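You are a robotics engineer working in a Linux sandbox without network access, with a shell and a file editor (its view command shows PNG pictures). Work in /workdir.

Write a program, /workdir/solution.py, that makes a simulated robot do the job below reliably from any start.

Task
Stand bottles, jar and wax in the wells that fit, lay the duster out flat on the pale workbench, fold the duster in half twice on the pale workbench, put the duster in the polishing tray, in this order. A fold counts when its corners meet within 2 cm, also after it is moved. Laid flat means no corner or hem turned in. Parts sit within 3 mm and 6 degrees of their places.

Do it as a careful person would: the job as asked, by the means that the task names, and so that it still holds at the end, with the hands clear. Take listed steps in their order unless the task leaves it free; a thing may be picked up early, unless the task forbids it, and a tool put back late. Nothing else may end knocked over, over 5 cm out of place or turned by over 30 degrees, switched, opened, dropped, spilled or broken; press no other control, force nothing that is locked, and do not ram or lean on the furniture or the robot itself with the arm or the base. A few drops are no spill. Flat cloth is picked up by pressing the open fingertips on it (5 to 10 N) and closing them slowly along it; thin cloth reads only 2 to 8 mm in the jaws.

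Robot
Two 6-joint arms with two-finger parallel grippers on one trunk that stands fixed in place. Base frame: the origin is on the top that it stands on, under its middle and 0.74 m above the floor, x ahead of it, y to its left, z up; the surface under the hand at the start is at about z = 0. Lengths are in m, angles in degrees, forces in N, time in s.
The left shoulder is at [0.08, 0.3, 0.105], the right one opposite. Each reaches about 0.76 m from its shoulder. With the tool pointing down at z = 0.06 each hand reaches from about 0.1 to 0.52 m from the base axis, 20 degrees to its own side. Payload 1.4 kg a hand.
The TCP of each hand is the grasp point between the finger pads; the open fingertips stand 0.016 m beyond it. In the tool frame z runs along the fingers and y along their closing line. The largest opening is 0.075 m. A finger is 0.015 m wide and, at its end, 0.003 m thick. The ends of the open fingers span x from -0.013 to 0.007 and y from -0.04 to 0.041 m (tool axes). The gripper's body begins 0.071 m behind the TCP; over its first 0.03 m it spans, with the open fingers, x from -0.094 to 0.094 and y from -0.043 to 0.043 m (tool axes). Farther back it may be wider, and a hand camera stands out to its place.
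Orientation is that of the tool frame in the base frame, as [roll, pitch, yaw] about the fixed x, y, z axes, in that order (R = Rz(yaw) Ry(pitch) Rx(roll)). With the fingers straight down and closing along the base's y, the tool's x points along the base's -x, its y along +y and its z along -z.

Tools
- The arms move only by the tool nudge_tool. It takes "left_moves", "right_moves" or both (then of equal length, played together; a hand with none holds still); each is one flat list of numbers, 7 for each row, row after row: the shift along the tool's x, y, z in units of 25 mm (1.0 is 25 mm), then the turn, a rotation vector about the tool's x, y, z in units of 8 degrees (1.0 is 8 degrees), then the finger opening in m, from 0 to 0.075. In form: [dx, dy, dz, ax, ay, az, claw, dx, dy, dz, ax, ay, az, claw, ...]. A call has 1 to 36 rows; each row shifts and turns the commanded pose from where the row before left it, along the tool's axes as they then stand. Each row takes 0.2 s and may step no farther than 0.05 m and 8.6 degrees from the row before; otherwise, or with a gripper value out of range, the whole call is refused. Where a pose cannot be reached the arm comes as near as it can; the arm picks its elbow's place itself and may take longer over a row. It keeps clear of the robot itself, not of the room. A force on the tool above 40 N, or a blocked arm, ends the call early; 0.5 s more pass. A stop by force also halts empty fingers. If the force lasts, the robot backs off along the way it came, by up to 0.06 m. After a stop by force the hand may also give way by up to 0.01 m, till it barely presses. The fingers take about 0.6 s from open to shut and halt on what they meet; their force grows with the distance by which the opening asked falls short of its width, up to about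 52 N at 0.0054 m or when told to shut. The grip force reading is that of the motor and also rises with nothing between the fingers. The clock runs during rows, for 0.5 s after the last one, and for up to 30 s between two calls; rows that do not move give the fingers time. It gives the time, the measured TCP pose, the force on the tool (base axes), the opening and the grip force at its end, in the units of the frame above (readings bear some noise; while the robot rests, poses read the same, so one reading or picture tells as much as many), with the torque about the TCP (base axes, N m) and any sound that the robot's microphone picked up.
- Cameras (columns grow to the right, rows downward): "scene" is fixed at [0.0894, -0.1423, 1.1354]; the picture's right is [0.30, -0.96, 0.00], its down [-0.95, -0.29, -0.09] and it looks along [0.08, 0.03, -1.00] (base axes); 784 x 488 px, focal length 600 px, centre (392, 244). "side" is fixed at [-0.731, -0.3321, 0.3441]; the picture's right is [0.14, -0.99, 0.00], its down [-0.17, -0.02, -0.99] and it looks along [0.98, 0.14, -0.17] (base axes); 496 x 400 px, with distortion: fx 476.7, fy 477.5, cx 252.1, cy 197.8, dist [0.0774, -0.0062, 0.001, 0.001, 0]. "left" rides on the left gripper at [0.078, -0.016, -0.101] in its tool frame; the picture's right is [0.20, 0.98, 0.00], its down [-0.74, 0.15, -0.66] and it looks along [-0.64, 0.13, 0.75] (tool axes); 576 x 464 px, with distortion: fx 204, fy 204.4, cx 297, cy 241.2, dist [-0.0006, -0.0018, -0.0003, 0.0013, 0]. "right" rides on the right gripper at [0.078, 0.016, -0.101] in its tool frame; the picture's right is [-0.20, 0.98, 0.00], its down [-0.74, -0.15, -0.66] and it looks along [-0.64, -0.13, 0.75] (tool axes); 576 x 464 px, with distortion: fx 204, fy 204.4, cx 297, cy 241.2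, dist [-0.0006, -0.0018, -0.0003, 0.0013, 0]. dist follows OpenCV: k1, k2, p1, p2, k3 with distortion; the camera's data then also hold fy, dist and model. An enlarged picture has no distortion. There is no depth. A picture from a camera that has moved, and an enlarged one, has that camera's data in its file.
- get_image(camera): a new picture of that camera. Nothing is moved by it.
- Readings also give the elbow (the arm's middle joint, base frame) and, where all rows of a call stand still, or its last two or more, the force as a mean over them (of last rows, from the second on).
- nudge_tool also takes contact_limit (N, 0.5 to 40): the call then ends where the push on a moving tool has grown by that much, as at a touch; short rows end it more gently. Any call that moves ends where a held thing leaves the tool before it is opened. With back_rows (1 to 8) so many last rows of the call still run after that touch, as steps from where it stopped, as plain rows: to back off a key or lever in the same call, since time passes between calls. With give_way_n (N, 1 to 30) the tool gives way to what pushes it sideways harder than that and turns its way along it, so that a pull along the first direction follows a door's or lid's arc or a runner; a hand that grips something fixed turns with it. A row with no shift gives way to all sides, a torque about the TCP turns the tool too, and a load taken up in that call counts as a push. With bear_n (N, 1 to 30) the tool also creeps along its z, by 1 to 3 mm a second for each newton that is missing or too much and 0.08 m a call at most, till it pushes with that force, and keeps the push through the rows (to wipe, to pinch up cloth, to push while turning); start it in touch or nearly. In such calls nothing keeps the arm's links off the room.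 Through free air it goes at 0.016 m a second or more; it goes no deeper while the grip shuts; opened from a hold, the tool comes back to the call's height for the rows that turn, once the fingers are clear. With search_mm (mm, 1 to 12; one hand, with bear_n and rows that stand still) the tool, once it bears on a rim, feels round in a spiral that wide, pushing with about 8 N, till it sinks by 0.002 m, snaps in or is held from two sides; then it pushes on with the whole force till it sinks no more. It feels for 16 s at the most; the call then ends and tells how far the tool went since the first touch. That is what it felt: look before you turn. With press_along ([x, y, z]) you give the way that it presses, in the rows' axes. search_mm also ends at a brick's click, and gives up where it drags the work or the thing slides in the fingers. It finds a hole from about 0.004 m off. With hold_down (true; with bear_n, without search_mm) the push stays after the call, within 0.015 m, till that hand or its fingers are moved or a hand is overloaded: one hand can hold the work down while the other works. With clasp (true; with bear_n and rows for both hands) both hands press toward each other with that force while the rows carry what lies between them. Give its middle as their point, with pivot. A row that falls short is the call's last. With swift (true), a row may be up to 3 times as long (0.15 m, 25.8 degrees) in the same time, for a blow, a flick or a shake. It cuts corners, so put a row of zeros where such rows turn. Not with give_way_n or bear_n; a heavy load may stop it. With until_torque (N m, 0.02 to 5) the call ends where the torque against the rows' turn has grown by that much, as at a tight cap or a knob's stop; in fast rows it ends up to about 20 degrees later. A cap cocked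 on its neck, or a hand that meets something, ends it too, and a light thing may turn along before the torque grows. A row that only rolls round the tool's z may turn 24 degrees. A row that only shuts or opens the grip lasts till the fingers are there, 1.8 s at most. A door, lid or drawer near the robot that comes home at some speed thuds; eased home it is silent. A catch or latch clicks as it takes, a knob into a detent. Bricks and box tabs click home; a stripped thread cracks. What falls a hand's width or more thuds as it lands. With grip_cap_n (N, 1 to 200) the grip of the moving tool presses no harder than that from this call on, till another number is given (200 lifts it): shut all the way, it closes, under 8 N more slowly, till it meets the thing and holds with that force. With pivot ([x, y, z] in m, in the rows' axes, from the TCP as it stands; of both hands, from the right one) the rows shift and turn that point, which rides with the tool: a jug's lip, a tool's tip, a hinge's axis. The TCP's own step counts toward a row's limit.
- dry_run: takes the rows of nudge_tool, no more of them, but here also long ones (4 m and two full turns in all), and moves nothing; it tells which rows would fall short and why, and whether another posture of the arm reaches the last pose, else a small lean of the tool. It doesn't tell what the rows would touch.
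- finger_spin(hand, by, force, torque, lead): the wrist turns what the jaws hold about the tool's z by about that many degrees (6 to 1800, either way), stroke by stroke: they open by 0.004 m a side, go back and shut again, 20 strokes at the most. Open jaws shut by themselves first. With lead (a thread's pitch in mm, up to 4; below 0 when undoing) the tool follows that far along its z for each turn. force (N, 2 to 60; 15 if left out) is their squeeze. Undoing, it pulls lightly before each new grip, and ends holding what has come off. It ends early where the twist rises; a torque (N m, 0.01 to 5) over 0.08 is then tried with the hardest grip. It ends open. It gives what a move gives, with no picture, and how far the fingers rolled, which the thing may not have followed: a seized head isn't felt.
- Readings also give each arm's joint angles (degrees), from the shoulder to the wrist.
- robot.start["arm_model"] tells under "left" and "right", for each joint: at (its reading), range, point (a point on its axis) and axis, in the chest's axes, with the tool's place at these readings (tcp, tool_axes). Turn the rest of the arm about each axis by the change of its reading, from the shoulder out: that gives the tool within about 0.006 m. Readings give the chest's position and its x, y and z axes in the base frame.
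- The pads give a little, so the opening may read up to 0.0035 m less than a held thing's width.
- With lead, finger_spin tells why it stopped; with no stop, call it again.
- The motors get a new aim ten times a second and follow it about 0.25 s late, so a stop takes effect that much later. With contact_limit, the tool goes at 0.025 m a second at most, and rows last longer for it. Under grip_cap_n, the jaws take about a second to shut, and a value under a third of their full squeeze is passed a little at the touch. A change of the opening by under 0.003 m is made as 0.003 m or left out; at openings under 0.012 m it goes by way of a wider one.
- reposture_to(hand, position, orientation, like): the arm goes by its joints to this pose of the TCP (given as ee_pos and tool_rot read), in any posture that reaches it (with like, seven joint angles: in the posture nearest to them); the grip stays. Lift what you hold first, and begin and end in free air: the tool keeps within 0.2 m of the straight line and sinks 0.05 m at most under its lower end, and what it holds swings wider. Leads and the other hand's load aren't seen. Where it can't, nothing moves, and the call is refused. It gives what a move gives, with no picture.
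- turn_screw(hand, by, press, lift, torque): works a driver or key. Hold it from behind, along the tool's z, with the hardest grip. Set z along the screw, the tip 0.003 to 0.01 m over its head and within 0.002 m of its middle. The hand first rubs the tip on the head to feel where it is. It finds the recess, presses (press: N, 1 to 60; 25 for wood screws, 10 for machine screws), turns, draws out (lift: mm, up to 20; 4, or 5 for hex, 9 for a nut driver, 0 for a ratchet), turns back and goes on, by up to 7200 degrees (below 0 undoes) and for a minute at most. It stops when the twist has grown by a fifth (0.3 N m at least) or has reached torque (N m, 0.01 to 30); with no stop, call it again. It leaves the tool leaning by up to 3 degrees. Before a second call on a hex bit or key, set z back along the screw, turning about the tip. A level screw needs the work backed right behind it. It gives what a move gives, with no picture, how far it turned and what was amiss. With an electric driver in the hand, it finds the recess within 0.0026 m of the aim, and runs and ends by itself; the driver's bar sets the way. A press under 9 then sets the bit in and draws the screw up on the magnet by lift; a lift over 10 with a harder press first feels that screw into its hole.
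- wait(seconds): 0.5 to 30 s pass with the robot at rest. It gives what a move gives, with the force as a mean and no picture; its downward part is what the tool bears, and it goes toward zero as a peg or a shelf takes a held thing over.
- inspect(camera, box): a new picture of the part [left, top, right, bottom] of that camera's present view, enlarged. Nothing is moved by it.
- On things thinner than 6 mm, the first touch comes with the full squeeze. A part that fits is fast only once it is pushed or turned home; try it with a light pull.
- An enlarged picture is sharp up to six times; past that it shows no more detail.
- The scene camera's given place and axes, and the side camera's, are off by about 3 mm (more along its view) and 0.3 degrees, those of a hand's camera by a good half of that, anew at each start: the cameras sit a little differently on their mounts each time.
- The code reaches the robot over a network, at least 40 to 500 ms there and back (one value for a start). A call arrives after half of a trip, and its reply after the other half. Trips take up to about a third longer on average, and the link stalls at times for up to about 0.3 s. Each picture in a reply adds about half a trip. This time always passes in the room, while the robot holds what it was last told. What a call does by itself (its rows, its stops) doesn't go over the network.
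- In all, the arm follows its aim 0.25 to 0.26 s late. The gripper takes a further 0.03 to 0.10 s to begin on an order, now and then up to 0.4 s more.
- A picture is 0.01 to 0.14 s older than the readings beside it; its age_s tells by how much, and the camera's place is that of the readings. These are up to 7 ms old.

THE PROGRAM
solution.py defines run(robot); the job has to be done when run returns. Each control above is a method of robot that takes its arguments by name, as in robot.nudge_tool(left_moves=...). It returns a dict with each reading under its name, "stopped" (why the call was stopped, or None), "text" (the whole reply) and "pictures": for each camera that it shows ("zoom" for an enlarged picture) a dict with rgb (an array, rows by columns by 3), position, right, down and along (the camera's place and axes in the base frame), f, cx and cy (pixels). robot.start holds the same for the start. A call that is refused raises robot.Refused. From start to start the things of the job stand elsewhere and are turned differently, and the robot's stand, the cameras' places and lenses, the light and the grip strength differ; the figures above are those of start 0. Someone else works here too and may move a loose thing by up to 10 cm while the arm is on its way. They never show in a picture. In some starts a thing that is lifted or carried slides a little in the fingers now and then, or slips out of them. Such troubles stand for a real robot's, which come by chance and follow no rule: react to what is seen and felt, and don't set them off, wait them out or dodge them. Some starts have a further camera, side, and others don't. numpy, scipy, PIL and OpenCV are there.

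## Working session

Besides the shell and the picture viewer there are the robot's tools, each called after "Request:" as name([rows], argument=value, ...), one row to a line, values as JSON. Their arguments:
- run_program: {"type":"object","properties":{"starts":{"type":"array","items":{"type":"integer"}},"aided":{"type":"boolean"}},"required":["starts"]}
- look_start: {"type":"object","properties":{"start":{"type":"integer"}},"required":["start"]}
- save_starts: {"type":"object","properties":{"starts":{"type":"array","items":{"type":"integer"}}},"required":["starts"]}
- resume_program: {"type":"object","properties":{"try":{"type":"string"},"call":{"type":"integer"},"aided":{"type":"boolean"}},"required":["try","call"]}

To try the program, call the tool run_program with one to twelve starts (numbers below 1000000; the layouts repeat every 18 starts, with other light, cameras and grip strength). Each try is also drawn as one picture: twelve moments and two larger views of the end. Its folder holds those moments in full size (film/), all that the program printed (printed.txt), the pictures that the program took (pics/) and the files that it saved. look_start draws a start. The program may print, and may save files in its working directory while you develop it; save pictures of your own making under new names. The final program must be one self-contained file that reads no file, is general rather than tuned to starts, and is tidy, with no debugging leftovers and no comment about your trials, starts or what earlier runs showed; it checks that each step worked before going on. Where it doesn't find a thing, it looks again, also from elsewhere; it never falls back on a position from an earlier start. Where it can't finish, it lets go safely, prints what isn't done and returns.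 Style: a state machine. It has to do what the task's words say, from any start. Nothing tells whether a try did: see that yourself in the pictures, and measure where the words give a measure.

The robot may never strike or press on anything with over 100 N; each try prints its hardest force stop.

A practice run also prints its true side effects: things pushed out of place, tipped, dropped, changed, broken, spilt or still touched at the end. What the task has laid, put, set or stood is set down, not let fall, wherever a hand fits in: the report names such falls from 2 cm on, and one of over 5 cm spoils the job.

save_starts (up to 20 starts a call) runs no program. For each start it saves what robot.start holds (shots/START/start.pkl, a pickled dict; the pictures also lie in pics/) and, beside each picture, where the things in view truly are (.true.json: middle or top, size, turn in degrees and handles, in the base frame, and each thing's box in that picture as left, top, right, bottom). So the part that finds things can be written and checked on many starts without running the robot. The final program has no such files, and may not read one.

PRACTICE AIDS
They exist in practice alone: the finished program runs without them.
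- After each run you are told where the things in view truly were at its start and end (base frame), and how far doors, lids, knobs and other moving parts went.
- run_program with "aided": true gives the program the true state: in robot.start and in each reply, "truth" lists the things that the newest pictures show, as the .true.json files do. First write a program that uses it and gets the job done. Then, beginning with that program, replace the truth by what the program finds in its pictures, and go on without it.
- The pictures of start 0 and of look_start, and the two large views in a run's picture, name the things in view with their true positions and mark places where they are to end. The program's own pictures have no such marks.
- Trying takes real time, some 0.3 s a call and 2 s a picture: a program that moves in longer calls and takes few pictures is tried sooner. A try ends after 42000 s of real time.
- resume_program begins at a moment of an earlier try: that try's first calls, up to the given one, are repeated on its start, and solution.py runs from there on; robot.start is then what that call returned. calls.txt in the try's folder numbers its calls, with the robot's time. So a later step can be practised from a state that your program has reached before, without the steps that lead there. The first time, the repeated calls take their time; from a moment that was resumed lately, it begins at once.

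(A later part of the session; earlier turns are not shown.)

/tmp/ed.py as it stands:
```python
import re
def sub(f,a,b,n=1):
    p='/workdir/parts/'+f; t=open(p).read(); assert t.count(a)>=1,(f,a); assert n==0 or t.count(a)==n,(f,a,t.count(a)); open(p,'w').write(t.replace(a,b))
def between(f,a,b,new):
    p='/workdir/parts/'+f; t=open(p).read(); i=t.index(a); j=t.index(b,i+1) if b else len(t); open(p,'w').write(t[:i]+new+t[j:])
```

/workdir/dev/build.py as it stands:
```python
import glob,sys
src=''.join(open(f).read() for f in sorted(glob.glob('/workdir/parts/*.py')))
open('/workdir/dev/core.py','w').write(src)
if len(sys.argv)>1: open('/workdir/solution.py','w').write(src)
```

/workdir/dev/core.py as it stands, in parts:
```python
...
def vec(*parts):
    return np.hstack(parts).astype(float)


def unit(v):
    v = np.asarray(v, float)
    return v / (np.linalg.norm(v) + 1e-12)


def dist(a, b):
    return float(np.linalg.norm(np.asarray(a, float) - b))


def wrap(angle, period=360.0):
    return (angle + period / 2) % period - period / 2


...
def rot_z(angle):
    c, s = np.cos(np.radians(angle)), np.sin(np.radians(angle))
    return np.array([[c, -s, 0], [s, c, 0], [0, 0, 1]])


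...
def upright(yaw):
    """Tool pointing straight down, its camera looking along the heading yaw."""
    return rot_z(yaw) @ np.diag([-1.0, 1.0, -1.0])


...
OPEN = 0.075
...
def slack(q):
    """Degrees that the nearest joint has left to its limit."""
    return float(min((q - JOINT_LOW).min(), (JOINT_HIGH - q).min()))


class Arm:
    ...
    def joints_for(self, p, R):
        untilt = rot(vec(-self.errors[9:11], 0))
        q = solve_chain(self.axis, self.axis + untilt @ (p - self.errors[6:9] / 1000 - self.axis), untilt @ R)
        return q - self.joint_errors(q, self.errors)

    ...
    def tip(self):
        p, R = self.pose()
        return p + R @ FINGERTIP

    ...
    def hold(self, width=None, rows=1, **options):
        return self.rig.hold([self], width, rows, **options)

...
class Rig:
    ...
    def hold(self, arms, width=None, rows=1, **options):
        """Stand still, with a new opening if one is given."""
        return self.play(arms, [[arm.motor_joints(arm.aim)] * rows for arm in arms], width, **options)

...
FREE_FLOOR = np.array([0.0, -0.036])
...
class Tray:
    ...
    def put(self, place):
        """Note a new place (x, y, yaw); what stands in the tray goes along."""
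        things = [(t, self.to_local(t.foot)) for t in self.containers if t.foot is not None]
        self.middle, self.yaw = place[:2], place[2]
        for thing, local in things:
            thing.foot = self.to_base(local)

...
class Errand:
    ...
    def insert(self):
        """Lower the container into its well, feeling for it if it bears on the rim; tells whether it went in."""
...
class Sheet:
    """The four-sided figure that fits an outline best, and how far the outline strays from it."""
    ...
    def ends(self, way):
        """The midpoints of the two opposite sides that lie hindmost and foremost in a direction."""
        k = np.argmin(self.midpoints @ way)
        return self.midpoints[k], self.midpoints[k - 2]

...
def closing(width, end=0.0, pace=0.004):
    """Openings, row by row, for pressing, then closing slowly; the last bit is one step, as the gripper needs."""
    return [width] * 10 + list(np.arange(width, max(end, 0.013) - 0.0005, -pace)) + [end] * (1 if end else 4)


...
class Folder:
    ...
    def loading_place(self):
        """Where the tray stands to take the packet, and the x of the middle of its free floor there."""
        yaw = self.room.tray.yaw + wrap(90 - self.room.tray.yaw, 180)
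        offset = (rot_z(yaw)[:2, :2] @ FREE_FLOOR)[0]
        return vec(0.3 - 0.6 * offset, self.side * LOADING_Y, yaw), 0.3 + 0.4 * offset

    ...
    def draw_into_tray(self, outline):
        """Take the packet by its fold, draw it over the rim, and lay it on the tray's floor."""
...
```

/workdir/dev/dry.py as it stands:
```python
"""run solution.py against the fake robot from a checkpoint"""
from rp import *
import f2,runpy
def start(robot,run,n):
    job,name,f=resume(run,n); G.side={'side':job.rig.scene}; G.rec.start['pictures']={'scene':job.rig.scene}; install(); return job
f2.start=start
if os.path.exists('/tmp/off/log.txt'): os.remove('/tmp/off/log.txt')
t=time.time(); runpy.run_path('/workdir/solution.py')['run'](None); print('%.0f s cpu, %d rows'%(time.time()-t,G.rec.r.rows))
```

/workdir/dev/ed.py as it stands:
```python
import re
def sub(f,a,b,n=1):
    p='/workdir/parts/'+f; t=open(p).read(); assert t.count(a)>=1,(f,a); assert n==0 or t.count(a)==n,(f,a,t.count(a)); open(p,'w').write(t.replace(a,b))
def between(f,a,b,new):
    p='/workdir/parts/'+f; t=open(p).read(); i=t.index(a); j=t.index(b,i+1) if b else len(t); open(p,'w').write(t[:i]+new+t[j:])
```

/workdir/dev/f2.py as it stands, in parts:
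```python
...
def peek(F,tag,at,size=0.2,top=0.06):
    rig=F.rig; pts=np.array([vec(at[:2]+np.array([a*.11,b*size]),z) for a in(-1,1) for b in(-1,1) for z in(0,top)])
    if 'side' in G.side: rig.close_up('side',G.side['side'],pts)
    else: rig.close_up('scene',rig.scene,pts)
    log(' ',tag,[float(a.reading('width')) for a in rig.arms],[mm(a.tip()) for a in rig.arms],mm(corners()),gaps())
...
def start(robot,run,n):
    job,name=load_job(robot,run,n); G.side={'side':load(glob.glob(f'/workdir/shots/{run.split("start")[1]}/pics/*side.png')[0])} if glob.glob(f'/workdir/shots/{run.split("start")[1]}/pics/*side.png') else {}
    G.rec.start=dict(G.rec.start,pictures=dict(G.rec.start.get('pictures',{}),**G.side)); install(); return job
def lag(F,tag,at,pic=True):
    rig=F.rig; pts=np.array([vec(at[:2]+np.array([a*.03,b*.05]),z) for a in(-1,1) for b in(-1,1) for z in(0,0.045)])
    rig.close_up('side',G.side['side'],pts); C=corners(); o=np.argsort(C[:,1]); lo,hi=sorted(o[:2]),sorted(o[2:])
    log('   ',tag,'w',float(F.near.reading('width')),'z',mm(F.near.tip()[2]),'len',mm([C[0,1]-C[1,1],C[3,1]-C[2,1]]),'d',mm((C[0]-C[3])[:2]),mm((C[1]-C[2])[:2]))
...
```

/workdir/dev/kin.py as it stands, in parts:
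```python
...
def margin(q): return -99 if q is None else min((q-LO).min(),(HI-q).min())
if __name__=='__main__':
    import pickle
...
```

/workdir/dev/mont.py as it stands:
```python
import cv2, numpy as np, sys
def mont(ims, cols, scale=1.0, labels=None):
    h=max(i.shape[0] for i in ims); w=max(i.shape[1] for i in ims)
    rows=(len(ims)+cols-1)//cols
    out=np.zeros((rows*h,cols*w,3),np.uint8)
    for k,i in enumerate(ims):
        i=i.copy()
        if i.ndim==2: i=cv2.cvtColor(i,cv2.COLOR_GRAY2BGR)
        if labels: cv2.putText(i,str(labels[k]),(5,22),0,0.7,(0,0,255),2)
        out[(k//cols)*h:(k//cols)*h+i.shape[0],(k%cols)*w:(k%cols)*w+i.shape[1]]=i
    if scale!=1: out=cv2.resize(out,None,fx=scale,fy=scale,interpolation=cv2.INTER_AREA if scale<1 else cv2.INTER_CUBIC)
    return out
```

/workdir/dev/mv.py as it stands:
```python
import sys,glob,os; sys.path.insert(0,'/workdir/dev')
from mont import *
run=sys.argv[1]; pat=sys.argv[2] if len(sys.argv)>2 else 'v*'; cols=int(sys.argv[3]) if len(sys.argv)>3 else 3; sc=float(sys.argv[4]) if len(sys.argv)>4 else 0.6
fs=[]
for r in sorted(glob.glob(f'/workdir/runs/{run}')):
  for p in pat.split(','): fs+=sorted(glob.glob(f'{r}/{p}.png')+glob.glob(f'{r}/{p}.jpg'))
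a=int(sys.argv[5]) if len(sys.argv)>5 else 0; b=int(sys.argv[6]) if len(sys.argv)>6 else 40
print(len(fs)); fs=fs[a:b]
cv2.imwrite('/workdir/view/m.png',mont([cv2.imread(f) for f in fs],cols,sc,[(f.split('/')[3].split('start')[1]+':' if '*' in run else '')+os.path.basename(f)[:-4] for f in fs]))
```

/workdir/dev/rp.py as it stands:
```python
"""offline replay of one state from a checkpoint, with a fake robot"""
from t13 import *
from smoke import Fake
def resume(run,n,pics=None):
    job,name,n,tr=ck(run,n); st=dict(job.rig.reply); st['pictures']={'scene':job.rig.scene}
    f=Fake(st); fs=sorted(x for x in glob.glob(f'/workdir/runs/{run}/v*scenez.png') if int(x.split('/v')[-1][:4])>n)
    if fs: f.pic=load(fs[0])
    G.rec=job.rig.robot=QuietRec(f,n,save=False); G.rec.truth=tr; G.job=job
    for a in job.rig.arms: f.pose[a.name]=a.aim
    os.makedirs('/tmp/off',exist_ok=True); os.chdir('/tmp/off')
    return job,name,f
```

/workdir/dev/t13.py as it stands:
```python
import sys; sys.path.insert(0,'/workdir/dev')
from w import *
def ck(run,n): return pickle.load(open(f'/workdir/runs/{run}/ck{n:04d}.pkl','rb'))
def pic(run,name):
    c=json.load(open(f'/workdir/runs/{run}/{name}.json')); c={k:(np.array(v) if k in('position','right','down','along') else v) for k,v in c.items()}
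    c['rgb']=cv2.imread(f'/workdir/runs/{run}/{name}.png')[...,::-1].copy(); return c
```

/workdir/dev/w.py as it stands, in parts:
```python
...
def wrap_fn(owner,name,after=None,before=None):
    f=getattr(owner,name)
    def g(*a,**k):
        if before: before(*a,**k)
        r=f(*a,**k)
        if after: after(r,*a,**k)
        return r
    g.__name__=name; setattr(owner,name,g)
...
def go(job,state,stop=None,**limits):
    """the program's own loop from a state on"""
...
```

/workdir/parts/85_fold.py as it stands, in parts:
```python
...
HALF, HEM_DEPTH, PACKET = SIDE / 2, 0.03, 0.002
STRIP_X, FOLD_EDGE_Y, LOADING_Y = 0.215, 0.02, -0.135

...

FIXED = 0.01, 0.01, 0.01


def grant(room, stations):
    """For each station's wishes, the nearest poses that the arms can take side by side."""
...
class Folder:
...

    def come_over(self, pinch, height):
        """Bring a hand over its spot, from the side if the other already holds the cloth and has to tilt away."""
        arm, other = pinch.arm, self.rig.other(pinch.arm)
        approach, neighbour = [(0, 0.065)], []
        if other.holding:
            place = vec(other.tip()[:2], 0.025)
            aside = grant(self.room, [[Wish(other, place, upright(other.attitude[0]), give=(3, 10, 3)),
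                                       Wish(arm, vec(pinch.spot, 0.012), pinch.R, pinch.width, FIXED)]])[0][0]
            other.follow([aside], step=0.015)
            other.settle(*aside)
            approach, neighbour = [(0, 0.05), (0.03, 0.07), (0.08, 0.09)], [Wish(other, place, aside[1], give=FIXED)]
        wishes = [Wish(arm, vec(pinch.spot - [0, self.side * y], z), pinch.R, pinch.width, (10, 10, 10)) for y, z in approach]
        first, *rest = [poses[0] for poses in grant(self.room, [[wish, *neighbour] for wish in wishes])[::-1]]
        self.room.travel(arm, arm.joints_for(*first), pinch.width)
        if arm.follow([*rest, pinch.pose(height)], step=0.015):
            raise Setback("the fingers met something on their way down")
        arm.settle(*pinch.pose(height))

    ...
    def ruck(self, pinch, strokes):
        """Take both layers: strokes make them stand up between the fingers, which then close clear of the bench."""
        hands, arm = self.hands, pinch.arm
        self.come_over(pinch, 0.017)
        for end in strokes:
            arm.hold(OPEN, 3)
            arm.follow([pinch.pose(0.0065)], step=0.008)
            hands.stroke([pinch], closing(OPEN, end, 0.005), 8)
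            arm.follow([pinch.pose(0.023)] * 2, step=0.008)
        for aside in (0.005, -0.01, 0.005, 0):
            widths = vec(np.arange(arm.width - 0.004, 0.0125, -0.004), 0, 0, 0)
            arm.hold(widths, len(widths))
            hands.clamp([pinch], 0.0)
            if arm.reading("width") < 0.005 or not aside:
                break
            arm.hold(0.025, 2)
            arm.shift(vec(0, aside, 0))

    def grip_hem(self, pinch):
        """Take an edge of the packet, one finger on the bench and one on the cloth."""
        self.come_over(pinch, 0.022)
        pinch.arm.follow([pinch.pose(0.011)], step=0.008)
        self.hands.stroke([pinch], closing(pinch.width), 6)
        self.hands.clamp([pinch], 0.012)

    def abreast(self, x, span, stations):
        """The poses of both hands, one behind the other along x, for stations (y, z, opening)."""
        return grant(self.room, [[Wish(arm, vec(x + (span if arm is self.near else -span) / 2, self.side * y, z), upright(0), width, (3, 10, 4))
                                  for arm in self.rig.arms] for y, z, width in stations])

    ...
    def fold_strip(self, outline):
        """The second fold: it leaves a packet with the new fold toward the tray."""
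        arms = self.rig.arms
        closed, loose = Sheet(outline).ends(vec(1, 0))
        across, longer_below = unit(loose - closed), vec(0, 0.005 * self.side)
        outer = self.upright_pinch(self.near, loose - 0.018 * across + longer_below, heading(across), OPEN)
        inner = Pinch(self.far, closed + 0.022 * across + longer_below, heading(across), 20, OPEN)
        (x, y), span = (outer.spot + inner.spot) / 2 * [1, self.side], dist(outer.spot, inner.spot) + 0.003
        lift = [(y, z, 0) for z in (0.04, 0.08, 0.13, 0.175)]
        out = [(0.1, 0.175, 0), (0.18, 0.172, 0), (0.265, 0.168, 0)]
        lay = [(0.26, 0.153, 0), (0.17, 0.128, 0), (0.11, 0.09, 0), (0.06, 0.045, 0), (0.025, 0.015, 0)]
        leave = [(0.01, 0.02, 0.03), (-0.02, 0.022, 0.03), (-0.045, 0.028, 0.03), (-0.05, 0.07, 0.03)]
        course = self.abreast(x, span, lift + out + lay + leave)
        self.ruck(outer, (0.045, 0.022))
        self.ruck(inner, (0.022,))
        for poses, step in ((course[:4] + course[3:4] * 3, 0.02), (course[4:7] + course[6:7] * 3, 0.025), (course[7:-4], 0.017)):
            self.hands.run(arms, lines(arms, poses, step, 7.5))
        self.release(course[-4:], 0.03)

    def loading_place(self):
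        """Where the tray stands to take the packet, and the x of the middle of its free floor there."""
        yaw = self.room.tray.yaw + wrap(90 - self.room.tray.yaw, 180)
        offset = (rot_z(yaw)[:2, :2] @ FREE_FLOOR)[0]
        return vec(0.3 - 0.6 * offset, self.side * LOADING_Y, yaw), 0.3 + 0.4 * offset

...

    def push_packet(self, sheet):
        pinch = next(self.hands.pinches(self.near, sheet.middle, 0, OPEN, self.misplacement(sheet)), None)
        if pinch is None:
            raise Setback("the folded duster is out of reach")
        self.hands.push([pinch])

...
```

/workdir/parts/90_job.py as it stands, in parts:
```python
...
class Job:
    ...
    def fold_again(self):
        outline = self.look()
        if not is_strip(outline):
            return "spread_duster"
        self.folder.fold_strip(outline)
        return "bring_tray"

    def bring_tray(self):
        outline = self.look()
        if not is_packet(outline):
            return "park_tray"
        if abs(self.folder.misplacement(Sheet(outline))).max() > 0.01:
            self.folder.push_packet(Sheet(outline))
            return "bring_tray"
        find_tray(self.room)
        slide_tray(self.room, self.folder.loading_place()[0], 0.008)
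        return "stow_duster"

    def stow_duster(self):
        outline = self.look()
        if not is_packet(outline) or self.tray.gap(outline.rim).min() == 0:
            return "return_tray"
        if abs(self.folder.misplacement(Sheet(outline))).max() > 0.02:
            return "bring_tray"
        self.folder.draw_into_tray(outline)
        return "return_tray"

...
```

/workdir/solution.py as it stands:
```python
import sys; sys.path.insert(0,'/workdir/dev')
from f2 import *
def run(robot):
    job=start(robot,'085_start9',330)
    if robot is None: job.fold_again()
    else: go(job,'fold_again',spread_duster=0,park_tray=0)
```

```bash
cd /workdir; cat > dev/t20.py <<'EOF'
from rp import *
from f2 import ang
class O:
    def __init__(s,mid,turn=0,size=0.175):
        c=np.array([[-1,-1],[1,-1],[1,1],[-1,1]])*size/2@rot_z(turn)[:2,:2].T+mid
        s.rim=np.vstack([a+(b-a)*t for a,b in zip(c,np.roll(c,-1,0)) for t in np.linspace(0,1,100)]); s.in_view=np.ones(400,bool)
    def edge_from(s,p,i): return p
if __name__=='__main__':
  for flip in (0,180):
    for turn in (-8,0,8):
      for dy in (0,-0.02,-0.04):
        job,name,f=resume('085_start9',330); F=job.folder; job.tray.put(vec(job.tray.middle,job.tray.yaw+flip))
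        pl,x=F.loading_place(); job.tray.put(pl+[0,dy,0])
        try: F.draw_into_tray(O(vec(x,0.02+0.0875+dy),turn)); print(flip,turn,dy,'ok',pl,x)
        except Setback as e: print(flip,turn,dy,e)
EOF
dev/py dev/t20.py
```

```text
0 -8 0 ok [ 0.278 -0.135 90.   ] 0.3144
0 -8 -0.02 a pose on the way is out of reach
0 -8 -0.04 ok [ 0.278 -0.135 90.   ] 0.3144
0 0 0 ok [ 0.278 -0.135 90.   ] 0.3144
0 0 -0.02 ok [ 0.278 -0.135 90.   ] 0.3144
0 0 -0.04 ok [ 0.278 -0.135 90.   ] 0.3144
0 8 0 ok [ 0.278 -0.135 90.   ] 0.3144
0 8 -0.02 a pose on the way is out of reach
0 8 -0.04 ok [ 0.278 -0.135 90.   ] 0.3144
180 -8 0 ok [  0.322  -0.135 270.   ] 0.28559999999999997
180 -8 -0.02 ok [  0.322  -0.135 270.   ] 0.28559999999999997
180 -8 -0.04 ok [  0.322  -0.135 270.   ] 0.28559999999999997
180 0 0 ok [  0.322  -0.135 270.   ] 0.28559999999999997
180 0 -0.02 ok [  0.322  -0.135 270.   ] 0.28559999999999997
180 0 -0.04 ok [  0.322  -0.135 270.   ] 0.28559999999999997
180 8 0 ok [  0.322  -0.135 270.   ] 0.28559999999999997
180 8 -0.02 ok [  0.322  -0.135 270.   ] 0.28559999999999997
180 8 -0.04 ok [  0.322  -0.135 270.   ] 0.28559999999999997
```

Request:
resume_program(try="085_start9", call=330, aided=true)

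```text
start 9: the program ran to its end; ended at 773 s after 72 calls; force stops 0; side effects: none; picture: runs/090_start9/film.png
truly, at the start (base frame, m): polishing tray middle [0.243, -0.012, 0.014], turned 29.0 degrees; shellac bottle middle [0.284, 0.028, 0.054], turned 29.0 degrees; oil bottle middle [0.244, -0.119, 0.046], turned 29.0 degrees; pumice jar middle [0.323, -0.065, 0.034], turned 29.0 degrees; wax stick middle [0.201, -0.029, 0.044], turned 29.0 degrees; duster middle [0.294, 0.571, 0.017], its own corners [[0.241, 0.458, 0.001], [0.215, 0.587, 0.001], [0.411, 0.645, 0.001], [0.406, 0.59, 0.001]], 27% lying open; pale workbench top [0.16, 0.345, 0.0], turned -90.0 degrees; polishing tray top [0.26, -0.043, 0.006], turned 29.0 degrees
truly, at the end (base frame, m): polishing tray middle [0.279, -0.295, 0.014], turned 90.0 degrees; shellac bottle middle [0.162, -0.38, 0.054], turned 61.0 degrees; oil bottle middle [0.162, -0.325, 0.046], turned 78.0 degrees; pumice jar middle [0.162, -0.265, 0.034], turned 86.0 degrees; wax stick middle [0.162, -0.205, 0.044], turned 97.0 degrees; duster middle [0.305, 0.108, 0.006], its own corners [[0.382, 0.201, 0.004], [0.377, 0.197, 0.003], [0.383, 0.184, 0.001], [0.388, 0.181, 0.008]], 26% lying open; pale workbench top [0.16, 0.345, 0.0], turned -90.0 degrees; polishing tray top [0.315, -0.295, 0.006], turned 90.0 degrees
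```

```bash
cd /workdir; cut -c1-230 runs/090_start9/log.txt; cat runs/090_start9/printed.txt | tail -5; ls runs/090_start9
```

```text
330 == fold_again t=629 wall 2 cpu 0
333 see [[374,205,1],[373,-152,1],[374,-155,4],[374,199,6]] 0.51 top 0.006 share 0.50 [176,356,176,354] stray 4 whole 1 [357, 360, 7, 4, 351, 354]
354   ruck [0.0032, 0.0198] ['[361,34,17]', '[281,-219,202]'] [[399,158,1],[400,-99,1],[403,-101,4],[399,142,6]] [257, 259, 16, 4, 241, 243]
384   ruck [0.0032, 0.0102] ['[362,34,27]', '[225,30,19]'] [[383,160,1],[383,-104,1],[386,-107,2],[385,139,3]] [264, 267, 21, 4, 243, 246]
388   laid [0.0029, 0.0102] ['[361,25,19]', '[226,27,11]'] [[373,163,5],[369,157,3],[378,144,1],[373,142,8]] [7, 20, 21, 15, 16, 8]
390   released [0.0298, 0.0304] ['[363,-51,71]', '[223,-49,64]'] [[370,164,5],[367,158,3],[376,145,1],[371,144,8]] [7, 20, 20, 15, 15, 8]
390 == bring_tray t=748 wall 289 cpu 6
394 see [[370,164,5],[367,158,3],[376,145,1],[371,144,8]] 0.26 top 0.031 share 0.24 [175,181,191,160] stray 13 whole 1 [7, 20, 20, 15, 15, 8]
394 push [('[294,70]', '[21,41]', 0, 0)]
400 == bring_tray t=769 wall 322 cpu 8
402 see [[382,201,4],[377,197,3],[383,184,1],[388,181,8]] 0.26 top 0.028 share 0.24 [180,194,153,174] stray 12 whole 1 [6, 17, 21, 14, 20, 9]
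402 limit park_tray
402 end
calls.txt
ck0330.pkl
ck0390.pkl
ck0400.pkl
film
film.png
log.txt
o0333.png
o0394.png
o0402.png
pics
printed.txt
solution.py
v0333_scenez.json
v0333_scenez.png
v0354_sidez.json
v0354_sidez.png
v0384_sidez.json
v0384_sidez.png
v0388_sidez.json
v0388_sidez.png
v0390_sidez.json
v0390_sidez.png
v0394_scenez.json
v0394_scenez.png
v0402_scenez.json
v0402_scenez.png
```

```bash
cd /workdir; python3 dev/mv.py 090_start9 'v*sidez,o*' 3 0.8; cut -c1-200 runs/089_start9/log.txt
```

```text
7
333 see [[374,205,1],[373,-152,1],[374,-155,4],[374,199,6]] 0.51 top 0.006 share 0.50 [176,356,176,354] stray 4 whole 1 [357, 360, 7, 4, 351, 354]
339     stroke w 0.0432 z 1 len [321,315] d [0,7] [-2,1]
339      tip [359,27,1] [[384,188],[384,-133],[386,-134],[384,181]]
344     stroke w 0.0208 z 0 len [261,254] d [1,9] [-3,2]
344      tip [358,28,0] [[398,159],[398,-102],[401,-104],[397,150]]
349     shut w 0.0029 z 17 len [265,259] d [1,8] [-2,2]
349      w [0.0029, 0.0198] [362,25,17] [[399,160],[398,-105],[400,-107],[398,152]]
349    aside yaw  11 roll  -9 lean -19
359     over w 0.0029 z 28 len [257,249] d [2,10] [-3,2]
360   over [0.0029, 0.0746] ['[361,24,28]', '[225,25,17]'] [[402,151,1],[398,-106,1],[401,-108,4],[400,141,2]] [257, 259, 10, 4, 247, 249]
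363     stroke w 0.0029 z 28 len [269,265] d [2,8] [-1,4]
363      tip [226,24,2] [[381,156],[381,-113],[382,-117],[379,148]]
368     shut w 0.0029 z 28 len [269,264] d [2,8] [-1,3]
368      w [0.0029, 0.0022] [224,24,19] [[381,156],[377,-113],[378,-116],[379,148]]
370   hang [0.0029, 0.0022] ['[361,25,176]', '[224,25,169]'] [[367,24,20],[346,18,25],[356,3,30],[365,31,32]] [22, 25, 14, 18, 24, 29]
372   out [0.0029, 0.0022] ['[360,263,169]', '[224,263,166]'] [[367,250,15],[366,250,19],[381,241,26],[369,261,25]] [4, 19, 15, 18, 12, 23]
374   touch [0.0029, 0.0022] ['[361,167,130]', '[223,168,123]'] [[377,212,1],[372,204,1],[382,192,1],[377,209,3]] [9, 20, 3, 15, 7, 17]
376   laid [0.0029, 0.0022] ['[360,25,19]', '[224,32,15]'] [[389,156,1],[385,146,1],[394,137,1],[388,153,7]] [10, 19, 6, 12, 9, 18]
378   released [0.0304, 0.0298] ['[363,-52,72]', '[225,-50,64]'] [[390,156,1],[385,146,1],[394,137,1],[389,153,7]] [11, 19, 6, 12, 10, 17]
381 see [[390,156,1],[385,146,1],[394,137,1],[389,153,7]] 0.26 top 0.027 share 0.24 [169,174,184,174] stray 10 whole 1 [11, 19, 6, 12, 10, 17]
```

View /workdir/view/m.png

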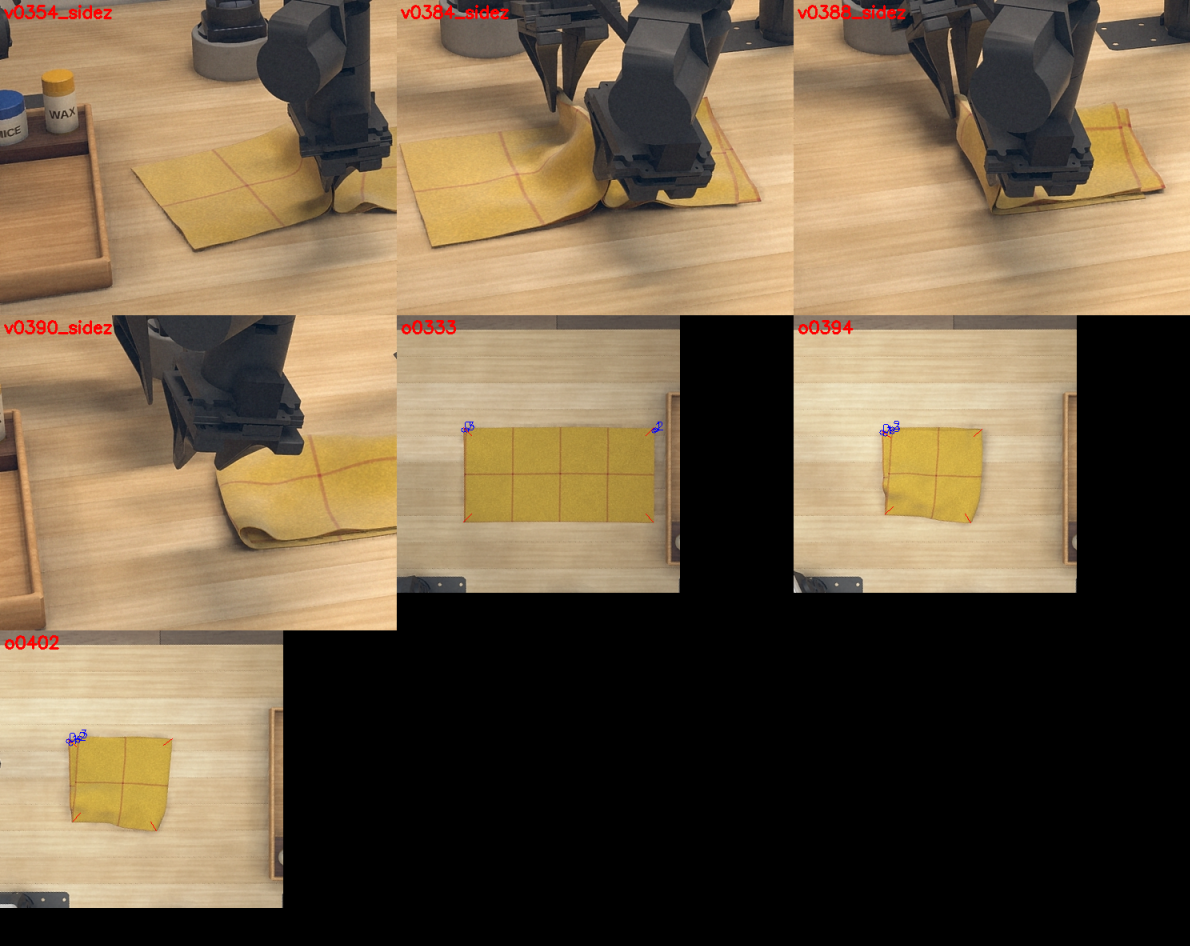

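```bash
cd /workdir; cat > dev/t21.py <<'EOF'
from t20 import *
job,name,f=resume('085_start9',330); F=job.folder
pl,x=F.loading_place(); job.tray.put(pl+[0,-0.02,0])
wrap_fn(core,'grant',lambda r,room,st:[print(mm(w[0].place),[ (ang(p[1]),int(slack(x.arm.joints_for(*p)))) for x,p in zip(w,c)]) for w,c in zip(st,r)]+[print()])
try: F.draw_into_tray(O(vec(x,0.0875),8))
except Setback: traceback.print_exc()
EOF
dev/py dev/t21.py 2>&1 | cut -c1-200
```

```text
Traceback (most recent call last):
  File "/workdir/dev/t21.py", line 5, in <module>
    try: F.draw_into_tray(O(vec(x,0.0875),8))
         ~~~~~~~~~~~~~~~~^^^^^^^^^^^^^^^^^^^^
  File "/workdir/dev/core.py", line 2034, in draw_into_tray
    self.hands.run(self.rig.arms, lines(self.rig.arms, lift + course[:-3], 0.015, 7.5))
    ~~~~~~~~~~~~~~^^^^^^^^^^^^^^^^^^^^^^^^^^^^^^^^^^^^^^^^^^^^^^^^^^^^^^^^^^^^^^^^^^^^^
  File "/workdir/dev/core.py", line 1639, in run
    stopped = self.rig.play(arms, paths, **options)
  File "/workdir/dev/core.py", line 391, in play
    raise Setback("a pose on the way is out of reach")
core.Setback: a pose on the way is out of reach
[390,34,30] [('yaw   3 roll  -8 lean  -9', 5), ('yaw   0 roll   0 lean  41', 38)]
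[390,41,60] [('yaw   3 roll  -9 lean  -6', 5), ('yaw   0 roll   0 lean  48', 31)]

[382,1,65] [('yaw   4 roll -10 lean  -5', 6), ('yaw   0 roll   0 lean  49', 30)]
[382,-48,65] [('yaw   3 roll -13 lean  -4', 5), ('yaw   0 roll   0 lean  52', 28)]
[382,-96,65] [('yaw  -2 roll -16 lean   0', 5), ('yaw   1 roll   0 lean  57', 24)]
[382,-145,65] [('yaw  22 roll -22 lean -16', 5), ('yaw  -8 roll  -1 lean  46', 30)]
[382,-193,65] [('yaw  44 roll -19 lean -33', 5), ('yaw  -3 roll  -4 lean  18', 25)]
[382,-215,40] [('yaw  40 roll -25 lean -35', 5), ('yaw  -1 roll  -2 lean  23', 28)]
[382,-223,24] [('yaw -24 roll -21 lean  26', 8), ('yaw   1 roll   9 lean  23', 19)]
[382,-233,34] [('yaw -26 roll -28 lean  26', 5), ('yaw   0 roll  11 lean  12', 29)]
[382,-243,50] [('yaw -29 roll -26 lean  36', 23), ('yaw   1 roll  11 lean  21', 26)]
[382,-243,90] [('yaw -29 roll -26 lean  36', 11), ('yaw   1 roll  11 lean  21', 25)]

[391,21,65] [('yaw   8 roll  -2 lean   1', 5)]

[388,40,25] [('yaw -11 roll -38 lean   5', 43), ('yaw   7 roll   0 lean   0', 21)]

[259,3,50] [('yaw   7 roll   1 lean   2', 16), ('yaw -11 roll -38 lean   5', 43)]
[259,-27,70] [('yaw   8 roll   0 lean   0', 11), ('yaw -11 roll -38 lean   5', 43)]
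[259,-77,90] [('yaw   8 roll   0 lean   0', 9), ('yaw -11 roll -38 lean   5', 43)]
```

```bash
cd /workdir; cat > /tmp/e2.py <<'EOF'
import sys; sys.path.insert(0,'/workdir/dev')
from ed import *
sub('85_fold.py','def abreast(self, x, span, stations):','def abreast(self, x, span, stations, give=(4, 10, 12)):')
sub('85_fold.py','upright(0), width, (3, 10, 4))','upright(0), width, give)')
sub('85_fold.py','lift + out + lay + leave)','lift + out + lay + leave, (3, 10, 4))')
EOF
python3 /tmp/e2.py; python3 dev/build.py; cat > dev/t21.py <<'EOF'
from t20 import *
wrap_fn(core,'grant',lambda r,room,st:[print(mm(w[0].place),[ (ang(p[1]),int(slack(x.arm.joints_for(*p)))) for x,p in zip(w,c)]) for w,c in list(zip(st,r))[::2]])
for dy in (0.04,0,-0.04):
    job,name,f=resume('085_start9',330); F=job.folder; print('dy',dy)
    pl,x=F.loading_place(); job.tray.put(pl+[0,dy,0])
    try: F.draw_into_tray(O(vec(x-0.01,0.1075+dy),0))
    except Setback as e: print(e)
EOF
dev/py dev/t21.py 2>&1 | cut -c1-200
```

```text
dy 0.04
[372,93,30] [('yaw  -4 roll -32 lean   2', 39), ('yaw  -1 roll  19 lean  -2', 38)]
[382,60,65] [('yaw  -2 roll -26 lean   0', 27), ('yaw  -3 roll  26 lean  -4', 40)]
[382,-37,65] [('yaw  -2 roll -26 lean   0', 27), ('yaw  -3 roll  26 lean  -4', 37)]
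[382,-133,65] [('yaw  -1 roll -26 lean   0', 13), ('yaw  -3 roll  26 lean  -4', 29)]
[382,-163,24] [('yaw  -1 roll -26 lean   0', 7), ('yaw  -3 roll  26 lean  -4', 35)]
[382,-183,50] [('yaw  -2 roll -31 lean   1', 8), ('yaw  -1 roll  23 lean  -1', 27)]
[371,71,65] [('yaw   0 roll   0 lean   0', 8)]
[371,90,25] [('yaw -22 roll -38 lean  12', 39), ('yaw   0 roll   0 lean   0', 15)]
[238,71,50] [('yaw   0 roll   4 lean   2', 15), ('yaw -22 roll -38 lean  12', 39)]
[238,-9,90] [('yaw   0 roll   0 lean   0', 7), ('yaw -22 roll -38 lean  12', 39)]
dy 0
[372,53,30] [('yaw  -1 roll -26 lean  -1', 35), ('yaw  -3 roll  26 lean  -4', 48)]
[382,20,65] [('yaw  -2 roll -26 lean   0', 28), ('yaw  -4 roll  26 lean  -5', 40)]
[382,-77,65] [('yaw  -1 roll -26 lean  -1', 24), ('yaw  -3 roll  26 lean  -4', 34)]
[382,-173,65] [('yaw  -1 roll -29 lean   2', 5), ('yaw  -3 roll  27 lean  -3', 25)]
[382,-203,24] [('yaw  -3 roll -31 lean   3', 5), ('yaw  -2 roll  23 lean  -2', 31)]
[382,-223,50] [('yaw  -4 roll -35 lean   7', 6), ('yaw  -1 roll  20 lean   0', 23)]
[371,31,65] [('yaw   0 roll   0 lean   0', 5)]
[371,50,25] [('yaw  46 roll   0 lean -42', 5), ('yaw   0 roll   0 lean   0', 20)]
[238,31,50] [('yaw   0 roll   0 lean   0', 12), ('yaw  46 roll   0 lean -42', 5)]
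[238,-49,90] [('yaw   0 roll   0 lean   0', 9), ('yaw  46 roll   0 lean -42', 5)]
dy -0.04
[372,13,30] [('yaw  -1 roll -26 lean   0', 36), ('yaw  -4 roll  26 lean  -5', 48)]
[382,-20,65] [('yaw  -1 roll -26 lean  -2', 25), ('yaw  -3 roll  26 lean  -4', 38)]
[382,-116,65] [('yaw  -1 roll -26 lean  -2', 17), ('yaw  -3 roll  26 lean  -5', 30)]
[382,-213,65] [('yaw  -7 roll -30 lean  14', 5), ('yaw   0 roll  26 lean   1', 22)]
[382,-243,24] [('yaw  -8 roll -33 lean  15', 6), ('yaw   0 roll  22 lean   1', 29)]
[382,-263,50] [('yaw  -6 roll -43 lean  12', 8), ('yaw   0 roll  11 lean   4', 23)]
[371,-8,65] [('yaw   0 roll  -2 lean   2', 5)]
[371,10,25] [('yaw -26 roll -36 lean  10', 38), ('yaw   0 roll   0 lean   0', 23)]
[238,-8,50] [('yaw   0 roll   1 lean   2', 19), ('yaw -26 roll -36 lean  10', 38)]
[238,-88,90] [('yaw   0 roll   0 lean   0', 10), ('yaw -26 roll -36 lean  10', 38)]
```

```bash
cd /workdir; cat > /tmp/e3.py <<'EOF'
import sys; sys.path.insert(0,'/workdir/dev')
from ed import *
sub('85_fold.py','STRIP_X, FOLD_EDGE_Y, LOADING_Y = 0.215, 0.02, -0.135','STRIP_X, FOLD_EDGE_Y = 0.215, 0.01\nROLLING, LEANING, FIXED = (4, 10, 12), (3, 10, 3.5), (0.01, 0.01, 0.01)')
sub('85_fold.py','FIXED = 0.01, 0.01, 0.01\n\n\n','')
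sub('85_fold.py','give=(4, 10, 12)','give=ROLLING',2)
sub('85_fold.py','lift + out + lay + leave, (3, 10, 4))','lift + out + lay + leave, LEANING)')
sub('85_fold.py','def come_over(self, pinch, height):','def come_over(self, pinch, height, give):')
sub('85_fold.py','give=(3, 10, 3))','give=give)')
sub('85_fold.py','self.come_over(pinch, 0.017)','self.come_over(pinch, 0.017, LEANING)')
sub('85_fold.py','self.come_over(pinch, 0.022)','self.come_over(pinch, 0.022, ROLLING)')
sub('85_fold.py','''        for end in strokes:
            arm.hold(OPEN, 3)
''','''        for start, end in strokes:
            arm.hold(start, 3)
''')
sub('85_fold.py','closing(OPEN, end, 0.005), 8)','closing(start, end, 0.005), 8)')
sub('85_fold.py','(0.045, 0.022))','((0.064, 0.034), (OPEN, 0.022)))')
sub('85_fold.py','(0.022,))','((OPEN, 0.022),))')
sub('85_fold.py','across, longer_below = unit(loose - closed), vec(0, 0.005 * self.side)','across = unit(loose - closed)')
sub('85_fold.py',' + longer_below','',2)
between('85_fold.py','    def loading_place(','    def push_packet(','''    def loading_place(self, sheet):
        """Where the tray stands to take the packet, and the x of the middle of its free floor there."""
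        yaw = self.room.tray.yaw + wrap(90 - self.room.tray.yaw, 180)
        offset = (rot_z(yaw)[:2, :2] @ FREE_FLOOR)[0]
        return vec(0.3 - 0.6 * offset, sheet.ends(vec(0, self.side))[0][1] - 0.155 * self.side, yaw), 0.3 + 0.4 * offset

    def misplacement(self, sheet):
        """The way from where the packet lies to where both hands best reach its fold and the tray can come alongside."""
        return vec(self.loading_place(sheet)[1] - sheet.middle[0], self.side * FOLD_EDGE_Y - sheet.ends(vec(0, self.side))[0][1])

''')
sub('90_job.py','''        if abs(self.folder.misplacement(Sheet(outline))).max() > 0.01:
            self.folder.push_packet(Sheet(outline))
''','''        sheet = Sheet(outline)
        if (abs(self.folder.misplacement(sheet)) > (0.03, 0.04)).any():
            self.folder.push_packet(sheet)
''')
sub('90_job.py','self.folder.loading_place()[0]','self.folder.loading_place(sheet)[0]')
sub('90_job.py','''        if abs(self.folder.misplacement(Sheet(outline))).max() > 0.02:
''','''        if dist(self.folder.loading_place(Sheet(outline))[0][:2], self.tray.middle) > 0.02:
''')
EOF
python3 /tmp/e3.py; python3 dev/build.py; sed -i 's/pl,x=F.loading_place(); job.tray.put(pl+\[0,dy,0\])/pl,x=F.loading_place(Sheet(O(vec(0.3,0.1075+dy)))); job.tray.put(pl)/' dev/t20.py dev/t21.py; dev/py dev/t20.py | cut -c1-40
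cat > solution.py <<'EOF'
import sys; sys.path.insert(0,'/workdir/dev')
from f2 import *
def run(robot):
    job=start(robot,'085_start9',330); core.is_packet=lambda o:True
    wrap_fn(Hands,'stroke',lambda r,H,P,*a:lag(job.folder,'stroke',P[0].spot))
    wrap_fn(Hands,'run',lambda r,H,*a,**k:peek(job.folder,'run',np.mean([a.tip() for a in H.rig.arms],0)+[0,0.06,0],0.15,0.16))
    if robot is None: job.fold_again()
    else: go(job,'fold_again',spread_duster=0,park_tray=0,return_tray=3)
EOF
dev/py dev/dry.py 2>&1 | tail -5
```

```text
0 -8 0 ok [ 0.278 -0.135 90.   ] 0.3144
0 -8 -0.02 ok [ 0.278 -0.155 90.   ] 0.3
0 -8 -0.04 ok [ 0.278 -0.175 90.   ] 0.3
0 0 0 ok [ 0.278 -0.135 90.   ] 0.3144
0 0 -0.02 ok [ 0.278 -0.155 90.   ] 0.31
0 0 -0.04 ok [ 0.278 -0.175 90.   ] 0.31
0 8 0 ok [ 0.278 -0.135 90.   ] 0.3144
0 8 -0.02 ok [ 0.278 -0.155 90.   ] 0.31
0 8 -0.04 ok [ 0.278 -0.175 90.   ] 0.31
180 -8 0 ok [  0.322  -0.135 270.   ] 0.
180 -8 -0.02 ok [  0.322  -0.155 270.   
180 -8 -0.04 ok [  0.322  -0.175 270.   
180 0 0 ok [  0.322  -0.135 270.   ] 0.2
180 0 -0.02 ok [  0.322  -0.155 270.   ]
180 0 -0.04 ok [  0.322  -0.175 270.   ]
180 8 0 ok [  0.322  -0.135 270.   ] 0.2
180 8 -0.02 ok [  0.322  -0.155 270.   ]
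180 8 -0.04 ok [  0.322  -0.175 270.   ]
8 s cpu, 303 rows
```

Request:
resume_program(try="085_start9", call=330, aided=true)

```text
start 9: the program ran to its end; ended at 885 s after 142 calls; force stops 0; side effects: none; picture: runs/091_start9/film.png
truly, at the start (base frame, m): polishing tray middle [0.243, -0.012, 0.014], turned 29.0 degrees; shellac bottle middle [0.284, 0.028, 0.054], turned 29.0 degrees; oil bottle middle [0.244, -0.119, 0.046], turned 29.0 degrees; pumice jar middle [0.323, -0.065, 0.034], turned 29.0 degrees; wax stick middle [0.201, -0.029, 0.044], turned 29.0 degrees; duster middle [0.294, 0.571, 0.017], its own corners [[0.241, 0.458, 0.001], [0.215, 0.587, 0.001], [0.411, 0.645, 0.001], [0.406, 0.59, 0.001]], 27% lying open; pale workbench top [0.16, 0.345, 0.0], turned -90.0 degrees; polishing tray top [0.26, -0.043, 0.006], turned 29.0 degrees
truly, at the end (base frame, m): polishing tray middle [0.278, -0.159, 0.014], turned 90.0 degrees; shellac bottle middle [0.162, -0.246, 0.054], turned 63.0 degrees; oil bottle middle [0.162, -0.191, 0.046], turned 81.0 degrees; pumice jar middle [0.161, -0.131, 0.034], turned 88.0 degrees; wax stick middle [0.16, -0.071, 0.044], turned 100.0 degrees; duster middle [0.318, -0.168, 0.01], its own corners [[0.399, -0.076, 0.007], [0.391, -0.077, 0.007], [0.415, -0.1, 0.007], [0.405, -0.094, 0.012]], 26% lying open; pale workbench top [0.16, 0.345, 0.0], turned -90.0 degrees; polishing tray top [0.314, -0.159, 0.006], turned 90.0 degrees
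```

```bash
cd /workdir; cut -c1-230 runs/091_start9/log.txt; cat runs/091_start9/printed.txt | tail -5
```

```text
330 == fold_again t=629 wall 3 cpu 1
333 see [[374,205,1],[373,-152,1],[374,-155,4],[374,199,6]] 0.51 top 0.006 share 0.50 [176,356,176,354] stray 5 whole 1 [357, 360, 7, 4, 351, 354]
340     stroke w 0.0326 z 0 len [341,320] d [-4,13] [-9,-8]
345     stroke w 0.0211 z 0 len [301,260] d [-5,22] [-14,-19]
350   ruck [0.0022, 0.0198] ['[361,26,17]', '[282,-219,202]'] [[391,178,1],[388,-124,1],[402,-106,3],[396,156,3]] [302, 284, 22, 22, 280, 262]
361     stroke w 0.0022 z 26 len [306,268] d [-6,22] [-17,-16]
366   ruck [0.0022, 0.0026] ['[361,25,26]', '[225,26,19]'] [[367,176,1],[361,-132,1],[379,-116,3],[373,156,5]] [308, 292, 21, 24, 288, 272]
368   run [0.0022, 0.0026] ['[362,27,175]', '[225,26,170]'] [[343,34,1],[337,16,1],[362,1,20],[355,33,19]] [18, 42, 21, 34, 30, 32]
370   run [0.0022, 0.0026] ['[357,264,166]', '[227,263,164]'] [[333,253,1],[328,251,1],[358,249,13],[349,281,13]] [5, 28, 34, 32, 38, 33]
372   run [0.0022, 0.0026] ['[362,25,18]', '[225,29,13]'] [[368,183,1],[340,165,1],[382,158,1],[376,163,4]] [33, 28, 21, 42, 36, 8]
373   laid [0.0022, 0.0026] ['[362,25,18]', '[225,29,13]'] [[368,183,1],[340,165,1],[382,158,1],[376,163,4]] [33, 28, 21, 42, 36, 8]
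375   released [0.0304, 0.0304] ['[363,-51,71]', '[223,-49,65]'] [[368,184,1],[340,165,1],[382,158,1],[376,164,5]] [33, 29, 21, 42, 36, 9]
375 == bring_tray t=715 wall 217 cpu 9
379 see [[368,184,1],[340,165,1],[382,158,1],[376,164,5]] 0.26 top 0.029 share 0.25 [172,191,183,169] stray 17 whole 1 [33, 29, 21, 42, 36, 9]
408 slid [282,-158] 90 front 0.563
408 == stow_duster t=763 wall 259 cpu 12
410 see [[368,184,1],[340,165,1],[382,158,1],[376,164,5]] 0.26 top 0.029 share 0.25 [172,191,183,169] stray 17 whole 1 [33, 29, 21, 42, 36, 9]
418     stroke w 0.0064 z 3 len [19,4] d [-8,20] [-42,5]
421   grip_hem [0.0022, 0.024] ['[356,28,13]', '[385,-244,341]'] [[365,188,1],[337,169,1],[379,164,1],[374,168,5]] [33, 27, 22, 42, 37, 7]
430     stroke w 0.0022 z 25 len [18,7] d [-5,19] [-40,8]
433   grip_hem [0.0022, 0.0029] ['[357,28,25]', '[224,30,5]'] [[377,168,1],[348,151,1],[389,143,1],[383,149,6]] [33, 27, 20, 41, 35, 9]
435   run [0.0022, 0.0029] ['[382,-226,29]', '[254,-224,19]'] [[399,-77,7],[391,-77,7],[415,-100,7],[405,-94,12]] [8, 28, 18, 33, 22, 12]
436   laid [0.0022, 0.0029] ['[382,-226,29]', '[254,-224,19]'] [[399,-77,7],[391,-77,7],[415,-100,7],[405,-94,12]] [8, 28, 18, 33, 22, 12]
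438   released [0.0259, 0.0256] ['[382,-246,90]', '[254,-245,84]'] [[399,-76,7],[391,-77,7],[415,-100,7],[405,-94,12]] [8, 28, 19, 33, 22, 12]
438 == return_tray t=815 wall 486 cpu 17
446   top [-1,-1] 0.78
450   top [1,2] 0.08
450   XX Setback('not seen standing: pumice jar, shellac bottle, oil bottle') < find_containers < return_tray
450 == return_tray t=841 wall 510 cpu 20
457   top [-1,0] 0.69
461   top [0,-2] 0.03
461   XX Setback('not seen standing: pumice jar, shellac bottle, oil bottle') < find_containers < return_tray
461 == return_tray t=862 wall 530 cpu 23
468   top [-1,0] 0.72
472   top [1,-1] 0.03
472   XX Setback('not seen standing: pumice jar, shellac bottle, oil bottle') < find_containers < return_tray
472 limit return_tray
472 end
```

```bash
cd /workdir; python3 dev/mv.py 091_start9 'v034*sidez,v035*sidez,v036*sidez,v037*sidez,o0379,v042*sidez,v043*sidez' 5 0.62
```

```text
17
```

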